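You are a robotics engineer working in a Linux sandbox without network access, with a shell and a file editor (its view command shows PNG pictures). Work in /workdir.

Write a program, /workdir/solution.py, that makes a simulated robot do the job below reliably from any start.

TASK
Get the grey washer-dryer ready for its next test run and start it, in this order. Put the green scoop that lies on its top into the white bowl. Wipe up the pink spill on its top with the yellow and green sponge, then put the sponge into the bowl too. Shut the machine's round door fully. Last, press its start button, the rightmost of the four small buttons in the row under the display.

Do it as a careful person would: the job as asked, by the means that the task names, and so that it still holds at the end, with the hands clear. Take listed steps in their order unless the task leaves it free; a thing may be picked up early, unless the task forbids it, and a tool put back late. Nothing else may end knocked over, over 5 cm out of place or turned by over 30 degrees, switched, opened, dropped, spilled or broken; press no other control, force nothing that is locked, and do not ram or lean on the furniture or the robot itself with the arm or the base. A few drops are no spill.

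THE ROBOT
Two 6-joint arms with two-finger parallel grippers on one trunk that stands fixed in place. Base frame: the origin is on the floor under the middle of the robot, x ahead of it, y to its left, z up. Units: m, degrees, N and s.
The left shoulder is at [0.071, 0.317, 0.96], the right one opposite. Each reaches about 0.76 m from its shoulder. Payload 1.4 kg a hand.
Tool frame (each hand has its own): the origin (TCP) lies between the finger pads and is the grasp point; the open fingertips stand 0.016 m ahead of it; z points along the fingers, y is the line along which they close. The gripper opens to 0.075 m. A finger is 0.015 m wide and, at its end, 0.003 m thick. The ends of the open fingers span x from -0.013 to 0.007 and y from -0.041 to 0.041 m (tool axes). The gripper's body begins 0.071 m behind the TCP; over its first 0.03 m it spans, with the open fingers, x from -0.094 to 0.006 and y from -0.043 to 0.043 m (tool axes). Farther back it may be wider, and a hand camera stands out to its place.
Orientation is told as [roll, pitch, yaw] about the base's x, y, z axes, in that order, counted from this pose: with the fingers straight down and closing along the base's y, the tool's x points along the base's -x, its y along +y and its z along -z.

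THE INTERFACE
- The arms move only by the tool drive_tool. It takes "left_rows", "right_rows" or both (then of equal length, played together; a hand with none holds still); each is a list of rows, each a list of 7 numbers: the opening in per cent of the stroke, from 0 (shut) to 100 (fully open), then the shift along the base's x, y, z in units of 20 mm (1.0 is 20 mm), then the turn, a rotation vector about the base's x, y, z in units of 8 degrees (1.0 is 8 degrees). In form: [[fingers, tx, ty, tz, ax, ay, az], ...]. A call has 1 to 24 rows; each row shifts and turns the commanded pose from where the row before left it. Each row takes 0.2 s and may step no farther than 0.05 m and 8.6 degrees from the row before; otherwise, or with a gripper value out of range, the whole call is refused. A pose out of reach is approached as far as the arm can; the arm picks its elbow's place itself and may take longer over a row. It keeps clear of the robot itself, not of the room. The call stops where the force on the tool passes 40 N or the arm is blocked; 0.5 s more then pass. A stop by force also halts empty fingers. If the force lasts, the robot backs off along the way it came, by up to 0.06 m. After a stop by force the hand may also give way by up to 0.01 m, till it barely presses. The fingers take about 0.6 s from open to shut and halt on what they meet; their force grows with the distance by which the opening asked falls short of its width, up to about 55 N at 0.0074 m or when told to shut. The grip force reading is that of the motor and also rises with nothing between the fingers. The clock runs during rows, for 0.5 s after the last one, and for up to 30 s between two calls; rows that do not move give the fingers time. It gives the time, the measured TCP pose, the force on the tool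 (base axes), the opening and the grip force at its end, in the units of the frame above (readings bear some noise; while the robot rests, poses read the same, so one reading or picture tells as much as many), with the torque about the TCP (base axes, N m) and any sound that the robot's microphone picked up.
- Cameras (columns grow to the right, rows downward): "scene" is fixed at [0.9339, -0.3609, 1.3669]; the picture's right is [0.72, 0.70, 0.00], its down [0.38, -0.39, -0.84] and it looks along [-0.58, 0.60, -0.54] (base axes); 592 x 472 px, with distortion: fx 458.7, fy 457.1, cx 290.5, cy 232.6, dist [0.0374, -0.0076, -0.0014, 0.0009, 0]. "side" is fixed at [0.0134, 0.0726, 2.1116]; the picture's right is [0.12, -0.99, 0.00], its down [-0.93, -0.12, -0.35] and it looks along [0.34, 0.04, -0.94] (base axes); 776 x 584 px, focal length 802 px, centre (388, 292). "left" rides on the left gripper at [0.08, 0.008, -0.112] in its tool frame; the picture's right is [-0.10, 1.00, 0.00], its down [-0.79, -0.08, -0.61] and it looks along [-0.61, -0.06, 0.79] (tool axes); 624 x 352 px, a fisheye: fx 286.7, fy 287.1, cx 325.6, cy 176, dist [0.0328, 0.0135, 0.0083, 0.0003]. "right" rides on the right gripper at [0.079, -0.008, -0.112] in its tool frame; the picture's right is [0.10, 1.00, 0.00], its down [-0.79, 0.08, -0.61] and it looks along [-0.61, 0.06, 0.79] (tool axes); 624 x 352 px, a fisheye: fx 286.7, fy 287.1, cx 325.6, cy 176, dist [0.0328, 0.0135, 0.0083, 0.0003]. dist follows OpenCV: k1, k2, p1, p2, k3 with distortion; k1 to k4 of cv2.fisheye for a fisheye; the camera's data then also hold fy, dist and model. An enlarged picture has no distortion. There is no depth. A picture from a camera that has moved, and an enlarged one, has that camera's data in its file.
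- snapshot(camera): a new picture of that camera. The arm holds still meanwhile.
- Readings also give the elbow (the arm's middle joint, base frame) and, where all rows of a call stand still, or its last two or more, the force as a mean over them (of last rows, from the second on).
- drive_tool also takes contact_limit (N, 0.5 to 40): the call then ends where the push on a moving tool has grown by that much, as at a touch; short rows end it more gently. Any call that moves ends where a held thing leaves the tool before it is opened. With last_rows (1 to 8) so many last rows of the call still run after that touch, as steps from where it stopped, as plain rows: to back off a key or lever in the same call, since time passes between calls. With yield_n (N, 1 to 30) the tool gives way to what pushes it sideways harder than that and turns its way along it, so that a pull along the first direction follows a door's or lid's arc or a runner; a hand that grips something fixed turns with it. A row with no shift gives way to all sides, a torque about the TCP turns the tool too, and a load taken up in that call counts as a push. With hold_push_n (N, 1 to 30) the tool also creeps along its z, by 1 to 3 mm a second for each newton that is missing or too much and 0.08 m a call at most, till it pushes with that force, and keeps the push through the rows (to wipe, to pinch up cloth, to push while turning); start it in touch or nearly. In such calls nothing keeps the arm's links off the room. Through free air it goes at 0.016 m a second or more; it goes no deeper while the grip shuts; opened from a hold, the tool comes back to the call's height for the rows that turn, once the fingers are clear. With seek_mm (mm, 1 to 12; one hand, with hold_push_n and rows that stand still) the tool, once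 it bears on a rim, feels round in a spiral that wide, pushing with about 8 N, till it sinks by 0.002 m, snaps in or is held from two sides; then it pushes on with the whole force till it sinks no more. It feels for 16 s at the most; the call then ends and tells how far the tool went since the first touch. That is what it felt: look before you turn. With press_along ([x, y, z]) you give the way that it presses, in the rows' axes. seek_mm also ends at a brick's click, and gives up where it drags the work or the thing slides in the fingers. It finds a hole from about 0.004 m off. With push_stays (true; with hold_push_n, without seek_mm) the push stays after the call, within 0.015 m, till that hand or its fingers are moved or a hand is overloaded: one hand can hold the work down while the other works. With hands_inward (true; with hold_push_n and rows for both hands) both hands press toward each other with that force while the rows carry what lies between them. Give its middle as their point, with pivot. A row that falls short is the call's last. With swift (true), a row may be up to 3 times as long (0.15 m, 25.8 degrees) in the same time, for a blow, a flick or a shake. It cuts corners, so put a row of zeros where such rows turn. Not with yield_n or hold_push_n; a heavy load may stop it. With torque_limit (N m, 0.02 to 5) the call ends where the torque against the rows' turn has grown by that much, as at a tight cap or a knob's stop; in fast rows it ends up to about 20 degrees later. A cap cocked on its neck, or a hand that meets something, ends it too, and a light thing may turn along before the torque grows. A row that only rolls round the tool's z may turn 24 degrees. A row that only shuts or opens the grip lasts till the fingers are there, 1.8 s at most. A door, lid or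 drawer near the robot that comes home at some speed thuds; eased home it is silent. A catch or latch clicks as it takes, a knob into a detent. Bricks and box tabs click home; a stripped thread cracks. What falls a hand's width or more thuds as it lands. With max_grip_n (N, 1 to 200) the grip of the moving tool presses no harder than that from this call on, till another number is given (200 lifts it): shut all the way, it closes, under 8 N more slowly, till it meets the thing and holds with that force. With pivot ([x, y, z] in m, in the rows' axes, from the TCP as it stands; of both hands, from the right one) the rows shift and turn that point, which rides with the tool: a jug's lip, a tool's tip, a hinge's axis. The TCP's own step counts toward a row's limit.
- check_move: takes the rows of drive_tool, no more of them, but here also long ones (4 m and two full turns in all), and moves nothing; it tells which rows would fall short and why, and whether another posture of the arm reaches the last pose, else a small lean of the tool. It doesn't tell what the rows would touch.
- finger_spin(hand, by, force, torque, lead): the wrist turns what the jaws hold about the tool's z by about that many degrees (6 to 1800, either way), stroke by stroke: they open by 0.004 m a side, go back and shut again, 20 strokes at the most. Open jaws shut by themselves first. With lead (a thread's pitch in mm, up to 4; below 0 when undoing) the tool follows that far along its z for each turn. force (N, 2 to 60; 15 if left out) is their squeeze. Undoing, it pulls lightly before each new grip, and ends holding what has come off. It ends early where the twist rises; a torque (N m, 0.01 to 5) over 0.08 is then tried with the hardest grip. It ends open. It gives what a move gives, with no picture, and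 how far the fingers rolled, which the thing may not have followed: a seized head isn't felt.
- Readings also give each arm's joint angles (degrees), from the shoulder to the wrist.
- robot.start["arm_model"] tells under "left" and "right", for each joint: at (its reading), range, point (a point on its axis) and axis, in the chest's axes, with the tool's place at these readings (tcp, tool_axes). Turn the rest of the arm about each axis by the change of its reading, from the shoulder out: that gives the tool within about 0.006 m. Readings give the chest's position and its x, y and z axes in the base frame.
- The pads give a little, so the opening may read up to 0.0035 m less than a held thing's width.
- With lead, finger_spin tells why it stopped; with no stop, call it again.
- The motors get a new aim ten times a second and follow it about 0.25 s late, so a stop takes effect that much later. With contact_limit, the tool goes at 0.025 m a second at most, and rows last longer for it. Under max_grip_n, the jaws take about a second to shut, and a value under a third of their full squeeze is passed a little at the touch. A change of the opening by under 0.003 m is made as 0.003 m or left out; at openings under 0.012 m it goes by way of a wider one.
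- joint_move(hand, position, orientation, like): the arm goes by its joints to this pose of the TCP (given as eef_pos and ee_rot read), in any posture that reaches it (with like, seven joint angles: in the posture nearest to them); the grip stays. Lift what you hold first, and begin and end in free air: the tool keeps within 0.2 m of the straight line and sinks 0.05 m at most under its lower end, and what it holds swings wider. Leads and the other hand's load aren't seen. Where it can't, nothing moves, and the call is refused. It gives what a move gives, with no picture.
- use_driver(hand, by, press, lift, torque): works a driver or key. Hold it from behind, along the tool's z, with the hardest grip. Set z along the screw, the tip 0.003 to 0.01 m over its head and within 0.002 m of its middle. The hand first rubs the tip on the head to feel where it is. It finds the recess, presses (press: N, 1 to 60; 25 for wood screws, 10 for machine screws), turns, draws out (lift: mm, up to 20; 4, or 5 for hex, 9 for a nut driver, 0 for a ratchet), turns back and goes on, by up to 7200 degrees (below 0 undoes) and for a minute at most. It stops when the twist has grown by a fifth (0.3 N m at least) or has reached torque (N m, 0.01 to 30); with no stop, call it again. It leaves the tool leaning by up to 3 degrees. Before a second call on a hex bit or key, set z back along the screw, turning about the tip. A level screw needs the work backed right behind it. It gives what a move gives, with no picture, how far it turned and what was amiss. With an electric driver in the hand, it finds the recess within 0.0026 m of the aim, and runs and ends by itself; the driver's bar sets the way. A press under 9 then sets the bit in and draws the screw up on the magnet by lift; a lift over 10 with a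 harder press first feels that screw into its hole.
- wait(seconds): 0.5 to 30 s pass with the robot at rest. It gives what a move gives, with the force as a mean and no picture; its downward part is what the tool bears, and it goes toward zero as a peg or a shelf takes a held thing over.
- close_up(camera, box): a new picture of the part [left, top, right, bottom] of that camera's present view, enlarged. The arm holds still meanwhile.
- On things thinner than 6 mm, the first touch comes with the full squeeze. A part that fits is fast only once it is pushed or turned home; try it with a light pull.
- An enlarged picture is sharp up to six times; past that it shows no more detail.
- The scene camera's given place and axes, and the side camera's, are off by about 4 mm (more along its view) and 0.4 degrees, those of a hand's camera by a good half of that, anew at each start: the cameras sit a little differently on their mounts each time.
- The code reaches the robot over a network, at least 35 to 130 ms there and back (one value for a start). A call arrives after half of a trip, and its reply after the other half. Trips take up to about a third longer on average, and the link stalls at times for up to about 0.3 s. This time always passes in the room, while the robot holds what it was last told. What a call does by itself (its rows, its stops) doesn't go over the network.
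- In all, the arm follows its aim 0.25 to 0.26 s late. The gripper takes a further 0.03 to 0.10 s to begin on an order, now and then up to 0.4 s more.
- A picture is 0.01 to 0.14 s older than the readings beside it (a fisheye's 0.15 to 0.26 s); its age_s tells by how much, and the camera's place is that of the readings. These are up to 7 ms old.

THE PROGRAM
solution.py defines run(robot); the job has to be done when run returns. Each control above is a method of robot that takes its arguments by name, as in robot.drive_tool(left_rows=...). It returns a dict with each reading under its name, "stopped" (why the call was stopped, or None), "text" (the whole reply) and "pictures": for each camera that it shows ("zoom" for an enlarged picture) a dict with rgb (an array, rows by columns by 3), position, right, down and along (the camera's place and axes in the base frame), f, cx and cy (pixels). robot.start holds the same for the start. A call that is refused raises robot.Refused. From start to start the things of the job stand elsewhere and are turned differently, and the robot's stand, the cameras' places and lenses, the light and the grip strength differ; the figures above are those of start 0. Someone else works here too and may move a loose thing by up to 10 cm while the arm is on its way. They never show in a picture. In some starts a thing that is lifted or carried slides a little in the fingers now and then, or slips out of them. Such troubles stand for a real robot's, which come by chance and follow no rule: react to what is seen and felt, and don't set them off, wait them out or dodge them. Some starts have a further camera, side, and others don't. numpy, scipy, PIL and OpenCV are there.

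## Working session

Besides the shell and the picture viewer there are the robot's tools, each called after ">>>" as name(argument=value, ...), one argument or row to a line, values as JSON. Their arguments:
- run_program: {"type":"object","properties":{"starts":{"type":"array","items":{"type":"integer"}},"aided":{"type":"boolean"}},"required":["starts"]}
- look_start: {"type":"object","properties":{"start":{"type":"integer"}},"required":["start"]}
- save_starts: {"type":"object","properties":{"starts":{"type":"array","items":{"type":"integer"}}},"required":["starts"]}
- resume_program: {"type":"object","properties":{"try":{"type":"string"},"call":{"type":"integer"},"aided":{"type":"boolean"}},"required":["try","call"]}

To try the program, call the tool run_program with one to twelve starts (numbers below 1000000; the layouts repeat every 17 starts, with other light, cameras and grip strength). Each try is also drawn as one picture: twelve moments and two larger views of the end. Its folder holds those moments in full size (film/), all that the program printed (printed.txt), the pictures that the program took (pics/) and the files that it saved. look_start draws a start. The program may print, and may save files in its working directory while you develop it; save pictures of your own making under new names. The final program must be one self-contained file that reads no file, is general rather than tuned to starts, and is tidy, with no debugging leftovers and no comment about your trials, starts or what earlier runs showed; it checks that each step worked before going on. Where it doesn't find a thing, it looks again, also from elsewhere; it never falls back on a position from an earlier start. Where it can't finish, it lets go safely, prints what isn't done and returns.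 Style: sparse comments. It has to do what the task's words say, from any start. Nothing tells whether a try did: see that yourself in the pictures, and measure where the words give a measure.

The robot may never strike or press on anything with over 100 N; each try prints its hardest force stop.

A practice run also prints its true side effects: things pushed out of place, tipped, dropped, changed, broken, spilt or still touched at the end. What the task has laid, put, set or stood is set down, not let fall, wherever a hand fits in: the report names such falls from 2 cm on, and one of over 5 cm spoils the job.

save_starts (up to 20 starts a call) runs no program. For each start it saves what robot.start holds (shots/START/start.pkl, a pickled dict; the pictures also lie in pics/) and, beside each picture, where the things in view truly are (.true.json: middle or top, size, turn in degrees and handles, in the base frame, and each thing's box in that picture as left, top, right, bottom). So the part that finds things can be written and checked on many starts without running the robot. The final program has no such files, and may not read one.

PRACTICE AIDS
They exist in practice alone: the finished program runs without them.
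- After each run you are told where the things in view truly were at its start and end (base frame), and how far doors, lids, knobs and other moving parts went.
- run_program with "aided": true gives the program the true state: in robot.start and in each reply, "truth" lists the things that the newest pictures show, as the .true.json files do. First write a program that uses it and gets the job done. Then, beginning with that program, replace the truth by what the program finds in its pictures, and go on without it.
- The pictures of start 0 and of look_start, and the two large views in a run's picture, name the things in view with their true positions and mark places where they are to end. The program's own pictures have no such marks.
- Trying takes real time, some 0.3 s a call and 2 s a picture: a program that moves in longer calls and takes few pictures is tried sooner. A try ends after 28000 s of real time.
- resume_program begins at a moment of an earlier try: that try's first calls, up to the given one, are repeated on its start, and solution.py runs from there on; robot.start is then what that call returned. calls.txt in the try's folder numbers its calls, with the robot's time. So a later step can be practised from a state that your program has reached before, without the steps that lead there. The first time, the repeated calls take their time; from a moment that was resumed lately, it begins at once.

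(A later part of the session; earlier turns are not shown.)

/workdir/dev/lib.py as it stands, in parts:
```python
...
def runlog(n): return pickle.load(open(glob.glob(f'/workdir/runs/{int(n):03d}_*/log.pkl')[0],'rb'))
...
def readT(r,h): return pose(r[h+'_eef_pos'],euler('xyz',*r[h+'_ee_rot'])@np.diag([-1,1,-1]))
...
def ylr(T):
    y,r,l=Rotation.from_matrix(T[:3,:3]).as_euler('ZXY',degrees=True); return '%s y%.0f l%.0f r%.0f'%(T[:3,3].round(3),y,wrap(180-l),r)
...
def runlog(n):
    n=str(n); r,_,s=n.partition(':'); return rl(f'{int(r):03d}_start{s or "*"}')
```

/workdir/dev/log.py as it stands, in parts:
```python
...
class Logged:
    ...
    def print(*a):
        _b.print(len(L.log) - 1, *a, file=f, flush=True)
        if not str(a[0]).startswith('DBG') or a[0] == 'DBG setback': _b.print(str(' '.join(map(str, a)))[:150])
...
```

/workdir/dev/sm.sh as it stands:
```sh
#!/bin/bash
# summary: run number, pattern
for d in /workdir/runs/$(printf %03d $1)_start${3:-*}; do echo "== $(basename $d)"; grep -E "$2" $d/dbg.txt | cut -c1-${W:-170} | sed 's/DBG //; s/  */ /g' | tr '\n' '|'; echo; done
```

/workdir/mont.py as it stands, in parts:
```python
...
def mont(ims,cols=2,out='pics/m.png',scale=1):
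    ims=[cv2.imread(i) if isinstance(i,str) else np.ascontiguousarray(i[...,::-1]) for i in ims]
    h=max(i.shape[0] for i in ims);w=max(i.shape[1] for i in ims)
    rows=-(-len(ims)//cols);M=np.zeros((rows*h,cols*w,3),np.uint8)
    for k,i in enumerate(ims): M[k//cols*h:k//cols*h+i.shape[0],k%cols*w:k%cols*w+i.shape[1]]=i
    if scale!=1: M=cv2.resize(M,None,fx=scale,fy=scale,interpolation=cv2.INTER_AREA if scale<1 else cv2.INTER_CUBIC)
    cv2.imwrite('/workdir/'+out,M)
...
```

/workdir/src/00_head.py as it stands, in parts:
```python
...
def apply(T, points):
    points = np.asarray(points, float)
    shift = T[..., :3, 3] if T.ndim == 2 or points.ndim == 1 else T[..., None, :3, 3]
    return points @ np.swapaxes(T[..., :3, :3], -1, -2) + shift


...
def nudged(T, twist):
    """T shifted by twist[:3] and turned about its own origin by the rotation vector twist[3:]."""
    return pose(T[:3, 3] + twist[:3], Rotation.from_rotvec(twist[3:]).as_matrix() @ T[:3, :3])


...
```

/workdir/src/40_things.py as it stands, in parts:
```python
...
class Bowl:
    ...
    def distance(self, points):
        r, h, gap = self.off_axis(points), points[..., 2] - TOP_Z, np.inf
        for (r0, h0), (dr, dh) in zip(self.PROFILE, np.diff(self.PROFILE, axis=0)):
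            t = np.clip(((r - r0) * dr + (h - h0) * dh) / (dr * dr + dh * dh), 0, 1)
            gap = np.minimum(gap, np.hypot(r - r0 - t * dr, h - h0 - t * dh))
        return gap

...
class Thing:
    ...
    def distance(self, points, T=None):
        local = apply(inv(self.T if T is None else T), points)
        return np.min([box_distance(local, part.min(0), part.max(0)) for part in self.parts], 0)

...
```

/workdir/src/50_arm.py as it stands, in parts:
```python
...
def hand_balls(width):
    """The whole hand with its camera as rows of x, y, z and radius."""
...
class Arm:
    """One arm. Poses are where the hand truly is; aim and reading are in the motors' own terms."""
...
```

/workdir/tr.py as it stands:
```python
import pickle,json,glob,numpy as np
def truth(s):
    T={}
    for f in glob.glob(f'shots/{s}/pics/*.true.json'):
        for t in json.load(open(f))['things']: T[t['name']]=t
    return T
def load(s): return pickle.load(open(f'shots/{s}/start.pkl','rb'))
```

>>> run_program(
  starts=[19,20,27,34,21,22],
)

```text
start 19: the program ran to its end; ended at 281 s after 157 calls; force stops 0; side effects: none; picture: runs/014_start19/film.png
truly, at the start (base frame, m): powder scoop middle [0.651, 0.51, 0.866], turned -45.0 degrees; weighing bowl middle [0.626, 0.337, 0.902], turned -45.0 degrees; sponge middle [0.393, 0.528, 0.868]; grey washer-dryer door middle [0.338, 0.228, 0.552], turned to 25.0 degrees (shut 0.0, open 135.0); grey washer-dryer start button middle [0.44, 0.249, 0.784], slid to -0.0 (shut 0.0, open 0.002); grey washer-dryer program dial middle [0.312, 0.363, 0.797], turned to 45.0 degrees (shut 0.0, open 315.0); grey washer-dryer prewash button middle [0.416, 0.273, 0.784], slid to -0.0 (shut 0.0, open 0.002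); slim washer temperature dial middle [-0.149, 0.881, 0.762], turned to 30.0 degrees (shut -90.0, open 90.0)
truly, at the end (base frame, m): powder scoop middle [0.57, 0.342, 0.864], turned 24.0 degrees; weighing bowl middle [0.576, 0.34, 0.902], turned -45.0 degrees; sponge middle [0.583, 0.346, 0.891]; grey washer-dryer door middle [0.338, 0.228, 0.552], turned to 25.0 degrees (shut 0.0, open 135.0); grey washer-dryer start button middle [0.44, 0.249, 0.784], slid to -0.0 (shut 0.0, open 0.002); grey washer-dryer power button middle [0.28, 0.408, 0.817], slid to -0.0 (shut 0.0, open 0.002); grey washer-dryer program dial middle [0.312, 0.363, 0.797], turned to 45.0 degrees (shut 0.0, open 315.0); grey washer-dryer delay button middle [0.367, 0.321, 0.784], slid to -0.0 (shut 0.0, open 0.002); masking tape strip middle [0.401, 0.289, 0.831], turned -45.0 degrees; grey washer-dryer rinse plus button middle [0.392, 0.297, 0.784], slid to -0.0 (shut 0.0, open 0.002)
truly, parts that move: grey washer-dryer door turns from 0 (shut) to 135 (open) degrees: 25 at the start, 25 to 25 on the way, 25 at the end; grey washer-dryer start button slides from 0 (shut) to 2 (open) mm: -0 at the start, -0 to -0 on the way, -0 at the end; grey washer-dryer program dial turns from 0 (shut) to 315 (open) degrees: 45 at the start, 45 to 45 on the way, 45 at the end; grey washer-dryer prewash button slides from 0 (shut) to 2 (open) mm: -0 at the start, -0 to -0 on the way, -0 at the end; slim washer temperature dial turns from -90 (shut) to 90 (open) degrees: 30 at the start, 30 to 30 on the way, 30 at the end; grey washer-dryer power button slides from 0 (shut) to 2 (open) mm: -0 at the start, -0 to -0 on the way, -0 at the end; grey washer-dryer delay button slides from 0 (shut) to 2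 (open) mm: -0 at the start, -0 to -0 on the way, -0 at the end; grey washer-dryer rinse plus button slides from 0 (shut) to 2 (open) mm: -0 at the start, -0 to -0 on the way, -0 at the end
DBG setback (rearranged scoop [-0.05 -0.05  0.  ] )

start 20: the program ran to its end; ended at 233 s after 142 calls; force stops 0; side effects: none; picture: runs/014_start20/film.png
truly, at the start (base frame, m): powder scoop middle [0.581, 0.51, 0.866], turned -45.0 degrees; weighing bowl middle [0.556, 0.337, 0.902], turned -45.0 degrees; sponge middle [0.322, 0.528, 0.868]; grey washer-dryer door middle [0.267, 0.228, 0.552], turned to 25.0 degrees (shut 0.0, open 135.0); grey washer-dryer start button middle [0.369, 0.249, 0.784], slid to -0.0 (shut 0.0, open 0.002); grey washer-dryer power button middle [0.209, 0.408, 0.817], slid to -0.0 (shut 0.0, open 0.002); grey washer-dryer program dial middle [0.241, 0.363, 0.797], turned to 45.0 degrees (shut 0.0, open 315.0); grey washer-dryer delay button middle [0.297, 0.321, 0.784], slid to -0.0 (shut 0.0, open 0.002); masking tape strip middle [0.33, 0.289, 0.831], turned -45.0 degrees; grey washer-dryer rinse plus button middle [0.321, 0.297, 0.784], slid to -0.0 (shut 0.0, open 0.002); grey washer-dryer prewash button middle [0.345, 0.273, 0.784], slid to -0.0 (shut 0.0, open 0.002)
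truly, at the end (base frame, m): powder scoop middle [0.554, 0.335, 0.864], turned 1.0 degrees; weighing bowl middle [0.556, 0.337, 0.902], turned -45.0 degrees; sponge middle [0.565, 0.34, 0.892]; grey washer-dryer door middle [0.267, 0.228, 0.552], turned to 25.0 degrees (shut 0.0, open 135.0); grey washer-dryer start button middle [0.369, 0.249, 0.784], slid to -0.0 (shut 0.0, open 0.002); grey washer-dryer power button middle [0.209, 0.408, 0.817], slid to -0.0 (shut 0.0, open 0.002); grey washer-dryer program dial middle [0.241, 0.363, 0.797], turned to 45.0 degrees (shut 0.0, open 315.0); grey washer-dryer delay button middle [0.297, 0.321, 0.784], slid to -0.0 (shut 0.0, open 0.002); masking tape strip middle [0.33, 0.289, 0.831], turned -45.0 degrees; grey washer-dryer rinse plus button middle [0.321, 0.297, 0.784], slid to -0.0 (shut 0.0, open 0.002); grey washer-dryer prewash button middle [0.345, 0.273, 0.784], slid to -0.0 (shut 0.0, open 0.002)
truly, parts that move: grey washer-dryer door turns from 0 (shut) to 135 (open) degrees: 25 at the start, 25 to 25 on the way, 25 at the end; grey washer-dryer start button slides from 0 (shut) to 2 (open) mm: -0 at the start, -0 to -0 on the way, -0 at the end; grey washer-dryer power button slides from 0 (shut) to 2 (open) mm: -0 at the start, -0 to -0 on the way, -0 at the end; grey washer-dryer program dial turns from 0 (shut) to 315 (open) degrees: 45 at the start, 45 to 45 on the way, 45 at the end; grey washer-dryer delay button slides from 0 (shut) to 2 (open) mm: -0 at the start, -0 to -0 on the way, -0 at the end; grey washer-dryer rinse plus button slides from 0 (shut) to 2 (open) mm: -0 at the start, -0 to -0 on the way, -0 at the end; grey washer-dryer prewash button slides from 0 (shut) to 2 (open) mm: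 -0 at the start, -0 to -0 on the way, -0 at the end; grey washer-dryer spin dial turns from -90 (shut) to 90 (open) degrees: 30 at the start, 30 to 30 on the way, 30 at the end
DBG setback (rearranged scoop [-0.05 -0.03  0.  ] )

start 27: the program ran to its end; ended at 253 s after 143 calls; force stops 0; side effects: none; picture: runs/014_start27/film.png
truly, at the start (base frame, m): powder scoop middle [0.687, 0.474, 0.866], turned -45.0 degrees; weighing bowl middle [0.662, 0.301, 0.902], turned -45.0 degrees; sponge middle [0.429, 0.492, 0.868]; grey washer-dryer door middle [0.373, 0.192, 0.552], turned to 25.0 degrees (shut 0.0, open 135.0); grey washer-dryer start button middle [0.475, 0.213, 0.784], slid to -0.0 (shut 0.0, open 0.002); grey washer-dryer power button middle [0.315, 0.373, 0.817], slid to -0.0 (shut 0.0, open 0.002); grey washer-dryer program dial middle [0.347, 0.327, 0.797], turned to 45.0 degrees (shut 0.0, open 315.0); grey washer-dryer delay button middle [0.403, 0.285, 0.784], slid to -0.0 (shut 0.0, open 0.002); grey washer-dryer rinse plus button middle [0.427, 0.261, 0.784], slid to -0.0 (shut 0.0, open 0.002); masking tape strip middle [0.436, 0.254, 0.831], turned -45.0 degrees; slim washer temperature dial middle [-0.113, 0.846, 0.762], turned to 30.0 degrees (shut -90.0, open 90.0); grey washer-dryer prewash button middle [0.451, 0.237, 0.784], slid to -0.0 (shut 0.0, open 0.002)
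truly, at the end (base frame, m): powder scoop middle [0.658, 0.305, 0.864], turned -10.0 degrees; weighing bowl middle [0.662, 0.301, 0.902], turned -45.0 degrees; sponge middle [0.676, 0.302, 0.889]; grey washer-dryer door middle [0.373, 0.192, 0.552], turned to 25.0 degrees (shut 0.0, open 135.0); grey washer-dryer start button middle [0.475, 0.213, 0.784], slid to -0.0 (shut 0.0, open 0.002); grey washer-dryer power button middle [0.315, 0.373, 0.817], slid to -0.0 (shut 0.0, open 0.002); grey washer-dryer program dial middle [0.347, 0.327, 0.797], turned to 45.0 degrees (shut 0.0, open 315.0)
truly, parts that move: grey washer-dryer door turns from 0 (shut) to 135 (open) degrees: 25 at the start, 25 to 25 on the way, 25 at the end; grey washer-dryer start button slides from 0 (shut) to 2 (open) mm: -0 at the start, -0 to -0 on the way, -0 at the end; grey washer-dryer power button slides from 0 (shut) to 2 (open) mm: -0 at the start, -0 to -0 on the way, -0 at the end; grey washer-dryer program dial turns from 0 (shut) to 315 (open) degrees: 45 at the start, 45 to 45 on the way, 45 at the end; grey washer-dryer delay button slides from 0 (shut) to 2 (open) mm: -0 at the start, -0 to -0 on the way, -0 at the end; grey washer-dryer rinse plus button slides from 0 (shut) to 2 (open) mm: -0 at the start, -0 to -0 on the way, -0 at the end; slim washer temperature dial turns from -90 (shut) to 90 (open) degrees: 30 at the start, 30 to 30 on the way, 30 at the end; grey washer-dryer prewash button slides from 0 (shut) to 2 (open) mm: -0 at the start, -0 to -0 on the way, -0 at the end
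DBG setback (rearranged scoop [-0.07 -0.03  0.  ] )

start 34: the program crashed; ended at 2 s after 2 calls; force stops 0; side effects: sponge was laid on the spill, not wiped over it; picture: runs/014_start34/film.png
truly, at the start (base frame, m): powder scoop middle [0.651, 0.439, 0.866], turned -45.0 degrees; weighing bowl middle [0.626, 0.266, 0.902], turned -45.0 degrees; sponge middle [0.393, 0.457, 0.868]; grey washer-dryer door middle [0.338, 0.157, 0.552], turned to 25.0 degrees (shut 0.0, open 135.0); grey washer-dryer start button middle [0.44, 0.178, 0.784], slid to -0.0 (shut 0.0, open 0.002); grey washer-dryer program dial middle [0.312, 0.292, 0.797], turned to 45.0 degrees (shut 0.0, open 315.0); grey washer-dryer delay button middle [0.367, 0.25, 0.784], slid to -0.0 (shut 0.0, open 0.002); grey washer-dryer drum light button middle [0.527, 0.091, 0.814], slid to -0.0 (shut 0.0, open 0.002); grey washer-dryer rinse plus button middle [0.392, 0.226, 0.784], slid to -0.0 (shut 0.0, open 0.002); masking tape strip middle [0.401, 0.219, 0.831], turned -45.0 degrees; grey washer-dryer spin dial middle [0.486, 0.121, 0.796], turned to 30.0 degrees (shut -90.0, open 90.0); slim washer temperature dial middle [-0.149, 0.81, 0.762], turned to 30.0 degrees (shut -90.0, open 90.0)
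truly, at the end (base frame, m): powder scoop middle [0.651, 0.439, 0.866], turned -45.0 degrees; weighing bowl middle [0.626, 0.266, 0.902], turned -45.0 degrees; sponge middle [0.393, 0.457, 0.868]; grey washer-dryer door middle [0.338, 0.157, 0.552], turned to 25.0 degrees (shut 0.0, open 135.0); grey washer-dryer start button middle [0.44, 0.178, 0.784], slid to -0.0 (shut 0.0, open 0.002); grey washer-dryer power button middle [0.28, 0.338, 0.817], slid to -0.0 (shut 0.0, open 0.002); grey washer-dryer program dial middle [0.312, 0.292, 0.797], turned to 45.0 degrees (shut 0.0, open 315.0); grey washer-dryer delay button middle [0.367, 0.25, 0.784], slid to -0.0 (shut 0.0, open 0.002); grey washer-dryer drum light button middle [0.527, 0.091, 0.814], slid to -0.0 (shut 0.0, open 0.002); grey washer-dryer rinse plus button middle [0.392, 0.226, 0.784], slid to -0.0 (shut 0.0, open 0.002); masking tape strip middle [0.401, 0.219, 0.831], turned -45.0 degrees; grey washer-dryer spin dial middle [0.486, 0.121, 0.796], turned to 30.0 degrees (shut -90.0, open 90.0); slim washer temperature dial middle [-0.149, 0.81, 0.762], turned to 30.0 degrees (shut -90.0, open 90.0)
truly, parts that move: grey washer-dryer door turns from 0 (shut) to 135 (open) degrees: 25 at the start, 25 to 25 on the way, 25 at the end; grey washer-dryer start button slides from 0 (shut) to 2 (open) mm: -0 at the start, -0 to -0 on the way, -0 at the end; grey washer-dryer program dial turns from 0 (shut) to 315 (open) degrees: 45 at the start, 45 to 45 on the way, 45 at the end; grey washer-dryer delay button slides from 0 (shut) to 2 (open) mm: -0 at the start, -0 to -0 on the way, -0 at the end; grey washer-dryer drum light button slides from 0 (shut) to 2 (open) mm: -0 at the start, -0 to -0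 on the way, -0 at the end; grey washer-dryer rinse plus button slides from 0 (shut) to 2 (open) mm: -0 at the start, -0 to -0 on the way, -0 at the end; grey washer-dryer spin dial turns from -90 (shut) to 90 (open) degrees: 30 at the start, 30 to 30 on the way, 30 at the end; slim washer temperature dial turns from -90 (shut) to 90 (open) degrees: 30 at the start, 30 to 30 on the way, 30 at the end
Traceback (most recent call last):
  File "solution.py", line 1585, in run
    try: _run(L)
         ~~~~^^^
  File "solution.py", line 1550, in run
    if plan.get('move'): T.start = rearrange(robot, plan['move'], rnd)
                                   ~~~~~~~~~^^^^^^^^^^^^^^^^^^^^^^^^^^
  File "solution.py", line 1534, in rearrange
    arm.move(top.planner().route(shifted(G, 0.07 * UP))); top.glance(); arm.move([G], pace=0.01); arm.settle(G); arm.grip(0, max_grip_n=20)
    ~~~~~~~~^^^^^^^^^^^^^^^^^^^^^^^^^^^^^^^^^^^^^^^^^^^^
  File "solution.py", line 687, in move
    raise Failed(f"the {self.side} arm cannot reach far enough")
<run_path>.Failed: the left arm cannot reach far enough

start 21: the program ran to its end; ended at 265 s after 143 calls; force stops 0; side effects: none; picture: runs/014_start21/film.png
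truly, at the start (base frame, m): powder scoop middle [0.651, 0.51, 0.866], turned -45.0 degrees; weighing bowl middle [0.626, 0.337, 0.902], turned -45.0 degrees; sponge middle [0.393, 0.528, 0.868]; grey washer-dryer door middle [0.338, 0.228, 0.552], turned to 25.0 degrees (shut 0.0, open 135.0); grey washer-dryer start button middle [0.44, 0.249, 0.784], slid to -0.0 (shut 0.0, open 0.002); grey washer-dryer power button middle [0.28, 0.408, 0.817], slid to -0.0 (shut 0.0, open 0.002); grey washer-dryer program dial middle [0.312, 0.363, 0.797], turned to 45.0 degrees (shut 0.0, open 315.0); grey washer-dryer delay button middle [0.367, 0.321, 0.784], slid to -0.0 (shut 0.0, open 0.002); grey washer-dryer rinse plus button middle [0.392, 0.297, 0.784], slid to -0.0 (shut 0.0, open 0.002); masking tape strip middle [0.401, 0.289, 0.831], turned -45.0 degrees; grey washer-dryer prewash button middle [0.416, 0.273, 0.784], slid to -0.0 (shut 0.0, open 0.002); slim washer temperature dial middle [-0.149, 0.881, 0.762], turned to 30.0 degrees (shut -90.0, open 90.0)
truly, at the end (base frame, m): powder scoop middle [0.636, 0.337, 0.869], turned 13.0 degrees; weighing bowl middle [0.627, 0.337, 0.902], turned -45.0 degrees; sponge middle [0.639, 0.324, 0.899]; grey washer-dryer door middle [0.338, 0.228, 0.552], turned to 25.0 degrees (shut 0.0, open 135.0); grey washer-dryer start button middle [0.44, 0.249, 0.784], slid to -0.0 (shut 0.0, open 0.002); grey washer-dryer power button middle [0.28, 0.408, 0.817], slid to -0.0 (shut 0.0, open 0.002); grey washer-dryer program dial middle [0.312, 0.363, 0.797], turned to 45.0 degrees (shut 0.0, open 315.0); grey washer-dryer delay button middle [0.367, 0.321, 0.784], slid to -0.0 (shut 0.0, open 0.002); masking tape strip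 middle [0.401, 0.289, 0.831], turned -45.0 degrees; grey washer-dryer rinse plus button middle [0.392, 0.297, 0.784], slid to -0.0 (shut 0.0, open 0.002)
truly, parts that move: grey washer-dryer door turns from 0 (shut) to 135 (open) degrees: 25 at the start, 25 to 25 on the way, 25 at the end; grey washer-dryer start button slides from 0 (shut) to 2 (open) mm: -0 at the start, -0 to -0 on the way, -0 at the end; grey washer-dryer power button slides from 0 (shut) to 2 (open) mm: -0 at the start, -0 to -0 on the way, -0 at the end; grey washer-dryer program dial turns from 0 (shut) to 315 (open) degrees: 45 at the start, 45 to 45 on the way, 45 at the end; grey washer-dryer delay button slides from 0 (shut) to 2 (open) mm: -0 at the start, -0 to -0 on the way, -0 at the end; grey washer-dryer rinse plus button slides from 0 (shut) to 2 (open) mm: -0 at the start, -0 to -0 on the way, -0 at the end; grey washer-dryer prewash button slides from 0 (shut) to 2 (open) mm: -0 at the start, -0 to -0 on the way, -0 at the end; slim washer temperature dial turns from -90 (shut) to 90 (open) degrees: 30 at the start, 30 to 30 on the way, 30 at the end
DBG setback (rearranged scoop [-0.04 -0.05  0.  ] )

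start 22: the program crashed; ended at 31 s after 11 calls; force stops 0; side effects: weighing bowl was pushed out of place; sponge was laid on the spill, not wiped over it; picture: runs/014_start22/film.png
truly, at the start (base frame, m): powder scoop middle [0.581, 0.51, 0.866], turned -45.0 degrees; weighing bowl middle [0.556, 0.337, 0.902], turned -45.0 degrees; sponge middle [0.322, 0.528, 0.868]; grey washer-dryer door middle [0.267, 0.228, 0.552], turned to 25.0 degrees (shut 0.0, open 135.0); grey washer-dryer start button middle [0.369, 0.249, 0.784], slid to -0.0 (shut 0.0, open 0.002); grey washer-dryer power button middle [0.209, 0.408, 0.817], slid to -0.0 (shut 0.0, open 0.002); grey washer-dryer program dial middle [0.241, 0.363, 0.797], turned to 45.0 degrees (shut 0.0, open 315.0); grey washer-dryer delay button middle [0.297, 0.321, 0.784], slid to -0.0 (shut 0.0, open 0.002); grey washer-dryer rinse plus button middle [0.321, 0.297, 0.784], slid to -0.0 (shut 0.0, open 0.002); masking tape strip middle [0.33, 0.289, 0.831], turned -45.0 degrees; grey washer-dryer prewash button middle [0.345, 0.273, 0.784], slid to -0.0 (shut 0.0, open 0.002)
truly, at the end (base frame, m): powder scoop middle [0.581, 0.51, 0.866], turned -45.0 degrees; weighing bowl middle [0.59, 0.268, 0.902], turned -48.0 degrees; sponge middle [0.322, 0.528, 0.868]; grey washer-dryer door middle [0.267, 0.228, 0.552], turned to 25.0 degrees (shut 0.0, open 135.0); grey washer-dryer start button middle [0.369, 0.249, 0.784], slid to -0.0 (shut 0.0, open 0.002); grey washer-dryer drum light button middle [0.456, 0.162, 0.814], slid to -0.0 (shut 0.0, open 0.002); grey washer-dryer spin dial middle [0.416, 0.192, 0.796], turned to 30.0 degrees (shut -90.0, open 90.0); masking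 tape strip middle [0.33, 0.289, 0.831], turned -45.0 degrees; grey washer-dryer prewash button middle [0.345, 0.273, 0.784], slid to -0.0 (shut 0.0, open 0.002); grey washer-dryer rinse plus button middle [0.321, 0.297, 0.784], slid to -0.0 (shut 0.0, open 0.002); grey washer-dryer delay button middle [0.297, 0.321, 0.784], slid to -0.0 (shut 0.0, open 0.002); grey washer-dryer program dial middle [0.241, 0.363, 0.797], turned to 45.0 degrees (shut 0.0, open 315.0); grey washer-dryer power button middle [0.209, 0.408, 0.817], slid to -0.0 (shut 0.0, open 0.002); grey washer-dryer drum middle [0.576, 0.526, 0.557], turned to 0.0 degrees (shut 0.0, open 360.0)
truly, parts that move: grey washer-dryer door turns from 0 (shut) to 135 (open) degrees: 25 at the start, 25 to 25 on the way, 25 at the end; grey washer-dryer start button slides from 0 (shut) to 2 (open) mm: -0 at the start, -0 to -0 on the way, -0 at the end; grey washer-dryer power button slides from 0 (shut) to 2 (open) mm: -0 at the start, -0 to -0 on the way, -0 at the end; grey washer-dryer program dial turns from 0 (shut) to 315 (open) degrees: 45 at the start, 45 to 45 on the way, 45 at the end; grey washer-dryer delay button slides from 0 (shut) to 2 (open) mm: -0 at the start, -0 to -0 on the way, -0 at the end; grey washer-dryer rinse plus button slides from 0 (shut) to 2 (open) mm: -0 at the start, -0 to -0 on the way, -0 at the end; grey washer-dryer prewash button slides from 0 (shut) to 2 (open) mm: -0 at the start, -0 to -0 on the way, -0 at the end; grey washer-dryer spin dial turns from -90 (shut) to 90 (open) degrees: 30 at the start, 30 to 30 on the way, 30 at the end
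Traceback (most recent call last):
  File "solution.py", line 1585, in run
    try: _run(L)
         ~~~~^^^
  File "solution.py", line 1550, in run
    if plan.get('move'): T.start = rearrange(robot, plan['move'], rnd)
                                   ~~~~~~~~~^^^^^^^^^^^^^^^^^^^^^^^^^^
  File "solution.py", line 1535, in rearrange
    arm.move([shifted(G, d)], pace=0.006); arm.grip(0.05); arm.move([shifted(G, d + 0.08 * UP)], pace=0.01); arm.grip(STROKE); top.observe()
                                                           ~~~~~~~~^^^^^^^^^^^^^^^^^^^^^^^^^^^^^^^^^^^^^^^^
  File "solution.py", line 687, in move
    raise Failed(f"the {self.side} arm cannot reach far enough")
<run_path>.Failed: the left arm cannot reach far enough
```

```bash
cd /workdir && W=75 dev/sm.sh 14 'DBG bowl|hold|refit|setback| at ' 19 | sed 's/0.852 \] True off[^|]*//g' | cut -c1-1500; python3 - <<'E'
import sys; sys.path.insert(0,'dev')
from lib import *
L=runlog('14:19')
for i,(n,k,r) in enumerate(L[:80]):
    if n=='drive_tool' and i>36: print(i,len(k['left_rows']),ylr(readT(r,'left')),r['left_contact_force'])
E
```

```text
== 014_start19
2 bowl [0.6272 0.3433 |6 bowl [0.6272 0.3433 |9 bowl [0.6272 0.3433 |20 at [ 0. -0.0005 -0.0007 -0.0009 -0.0006 -0.002 ] [-4.1 -0.9 -1.5|24 hold 0.0151 0.98|26 bowl [0.6272 0.3433 |33 setback (rearranged scoop [-0.05 -0.05 0. ] )|39 bowl [0.5763 0.3463 |43 bowl [0.5768 0.3468 |46 bowl [0.5763 0.3463 |59 at [ 0.0007 0.0002 0.0016 0.0005 -0.0023 -0.0026] [4.9 4.1 1.6]|63 hold 0.0155 0.99|65 hold 0.0153 0.97|67 bowl [0.5786 0.345 |69 hold 0.0153 0.97|71 bowl [0.5768 0.3463 |74 hold 0.0153 0.97|76 bowl [0.5768 0.3468 |83 bowl [0.5771 0.347 |86 bowl [0.5768 0.3463 |89 bowl [0.5768 0.3458 |92 bowl [0.5768 0.3458 |97 bowl [0.5763 0.3468 |107 at [-0.0005 -0.0002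 0.0011 0.0022 0.0002 0.0002] [-0.5 0.2 0.|111 hold 0.0418 0.88|113 bowl [0.5768 0.3463 |130 hold 0.0418 0.85|134 bowl [0.5768 0.3463 |136 hold 0.0418 0.87|138 bowl [0.5768 0.3463 |140 hold 0.0418 0.88|142 bowl [0.5773 0.3458 |145 hold 0.0418 0.88|147 bowl [0.5768 0.3463 |155 bowl [0.5773 0.3458 |
40 24 [0.471 0.583 1.012] y4 l25 r19 [-7.2, -3.3, -3.3]
41 4 [0.509 0.56  1.013] y5 l30 r20 [-1.8, 0.5, -0.3]
44 20 [0.595 0.508 0.928] y-25 l37 r5 [0.7, 0.9, 0.8]
48 3 [0.59  0.505 0.916] y-25 l36 r3 [-3.3, -1.3, -0.2]
49 2 [0.593 0.507 0.915] y-25 l36 r4 [4.2, 2.7, 0.4]
50 2 [0.592 0.506 0.914] y-25 l36 r4 [0.2, -0.6, -0.3]
51 2 [0.592 0.505 0.914] y-25 l36 r3 [-0.1, -0.4, -1.1]
52 2 [0.592 0.505 0.914] y-25 l36 r3 [4.8, 2.9, 1.6]
54 5 [0.592 0.505 0.896] y-26 l35 r2 [-0.4, -0.6, 1.8]
55 2 [0.592 0.505 0.889] y-27 l35 r2 [-7.0, -3.1, -1.0]
56 2 [0.593 0.505 0.891] y-27 l35 r3 [-3.9, -1.7, -0.8]
58 3 [0.592 0.505 0.874] y-27 l34 r2 [2.8, 1.0, 0.2]
59 2 [0.594 0.506 0.88 ] y-27 l35 r2 [4.9, 4.1, 1.6]
60 6 [0.594 0.505 0.876] y-27 l35 r2 [3.3, 2.7, -0.4]
62 8 [0.591 0.502 0.898] y-26 l35 r2 [5.1, 3.4, 0.3]
64 15 [0.59  0.501 1.044] y-19 l47 r8 [-1.0, -1.4, -2.2]
68 20 [0.581 0.345 1.028] y19 l35 r0 [3.5, 0.6, -0.2]
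72 3 [0.579 0.343 1.03 ] y20 l35 r0 [7.4, 0.3, 2.8]
73 13 [0.578 0.341 0.993] y20 l33 r1 [7.0, 0.5, 3.1]
77 24 [0.577 0.341 0.896] y20 l34 r1 [6.8, 0.5, 1.8]
78 4 [0.577 0.342 0.888] y21 l34 r1 [-2.0, 0.4, 1.6]
79 6 [0.577 0.342 0.887] y21 l34 r1 [-1.3, 0.0, 0.8]
```

```bash
cd /workdir && sed -n 24,40p runs/014_start19/calls.txt | tr '\n' '|'; ls runs/014_start19/film; python3 - <<'E'
import sys; sys.path.insert(0,'dev')
from lib import *
def trace(run,a,b,bowl):
    L=runlog(run); aim=readT(L[0][2],'left'); B=Bowl(bowl)
    for i,(n,k,r) in enumerate(L[:b+1]):
        if n=='drive_tool':
            out=[]
            for row in k['left_rows']:
                aim=nudged(aim,np.array(row[1:])*Arm.ROW); H=hand_balls(r['left_width']); out.append(round(1e3*(B.distance(apply(aim,H[:,:3]))-H[:,3]).min()))
            if i>=a: print(i,ylr(readT(r,'left')),'aim',aim[:3,3].round(3),r['left_width'],min(out),r.get('heard'))
trace('14:19',22,34,[0.626,0.337]); trace('9:12',19,27,[0.556,0.337])
L=runlog('14:19'); ims=[]
for i,(n,k,r) in enumerate(L):
    if 24<=i<=39 and k.get('camera') in('scene',): im=list(r['pictures'].values())[0]['rgb']; ims.append(cv2.resize(im,(400,int(400*im.shape[0]/im.shape[1]))))
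for f in sorted(glob.glob('runs/014_start19/film/*'))[2:4]: ims.append(cv2.resize(cv2.imread(f)[...,::-1],(400,319)))
mont(ims,5)
E
grep 'DBG bowl' runs/014_start19/dbg.txt | sed -n 4p
```

```text
24 33.1 s snapshot|25 33.3 s snapshot|26 33.6 s close_up|27 39.7 s drive_tool|28 45.2 s drive_tool|29 49.0 s drive_tool|30 51.2 s drive_tool|31 57.0 s drive_tool|32 60.3 s drive_tool|33 62.7 s drive_tool|34 64.3 s wait|35 64.4 s snapshot|36 64.5 s snapshot|37 64.6 s snapshot|38 65.9 s snapshot|39 66.0 s close_up|40 72.2 s drive_tool|00_0s.png
01_21s.png
02_45s.png
03_63s.png
04_80s.png
05_96s.png
06_114s.png
07_136s.png
08_165s.png
09_201s.png
10_240s.png
11_281s.png
23 [0.659 0.504 0.918] y-19 l51 r3 aim [0.659 0.502 0.918] 0.0151 39 None
27 [0.626 0.505 1.049] y-19 l57 r7 aim [0.624 0.505 1.06 ] 0.0151 52 None
28 [0.596 0.505 0.955] y-34 l51 r2 aim [0.596 0.505 0.952] 0.0151 63 None
29 [0.596 0.506 0.88 ] y-35 l50 r2 aim [0.596 0.504 0.88 ] 0.0151 53 None
30 [0.596 0.505 0.876] y-35 l50 r2 aim [0.596 0.504 0.88 ] 0.0748 37 None
31 [0.382 0.628 1.008] y-8 l25 r3 aim [0.38  0.628 1.012] 0.0748 40 None
32 [0.186 0.622 1.004] y-1 l2 r5 aim [0.184 0.621 1.007] 0.0748 255 None
33 [0.185 0.624 0.892] y-1 l1 r2 aim [0.183 0.621 0.887] 0.0748 322 None
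20 [0.588 0.499 0.87 ] y-26 l37 r-4 aim [0.589 0.501 0.881] 0.0154 41 None
24 [0.566 0.343 0.982] y2 l29 r-1 aim [0.564 0.341 0.988] 0.0153 21 None
25 [0.566 0.343 0.982] y2 l28 r-1 aim [0.564 0.341 0.988] 0.0153 65 None
26 DBG bowl [0.6272 0.3433 0.852 ] True off [ 0.0052 -0.0002 -0.0017 -0.0356 -0.0013  0.0092]
```

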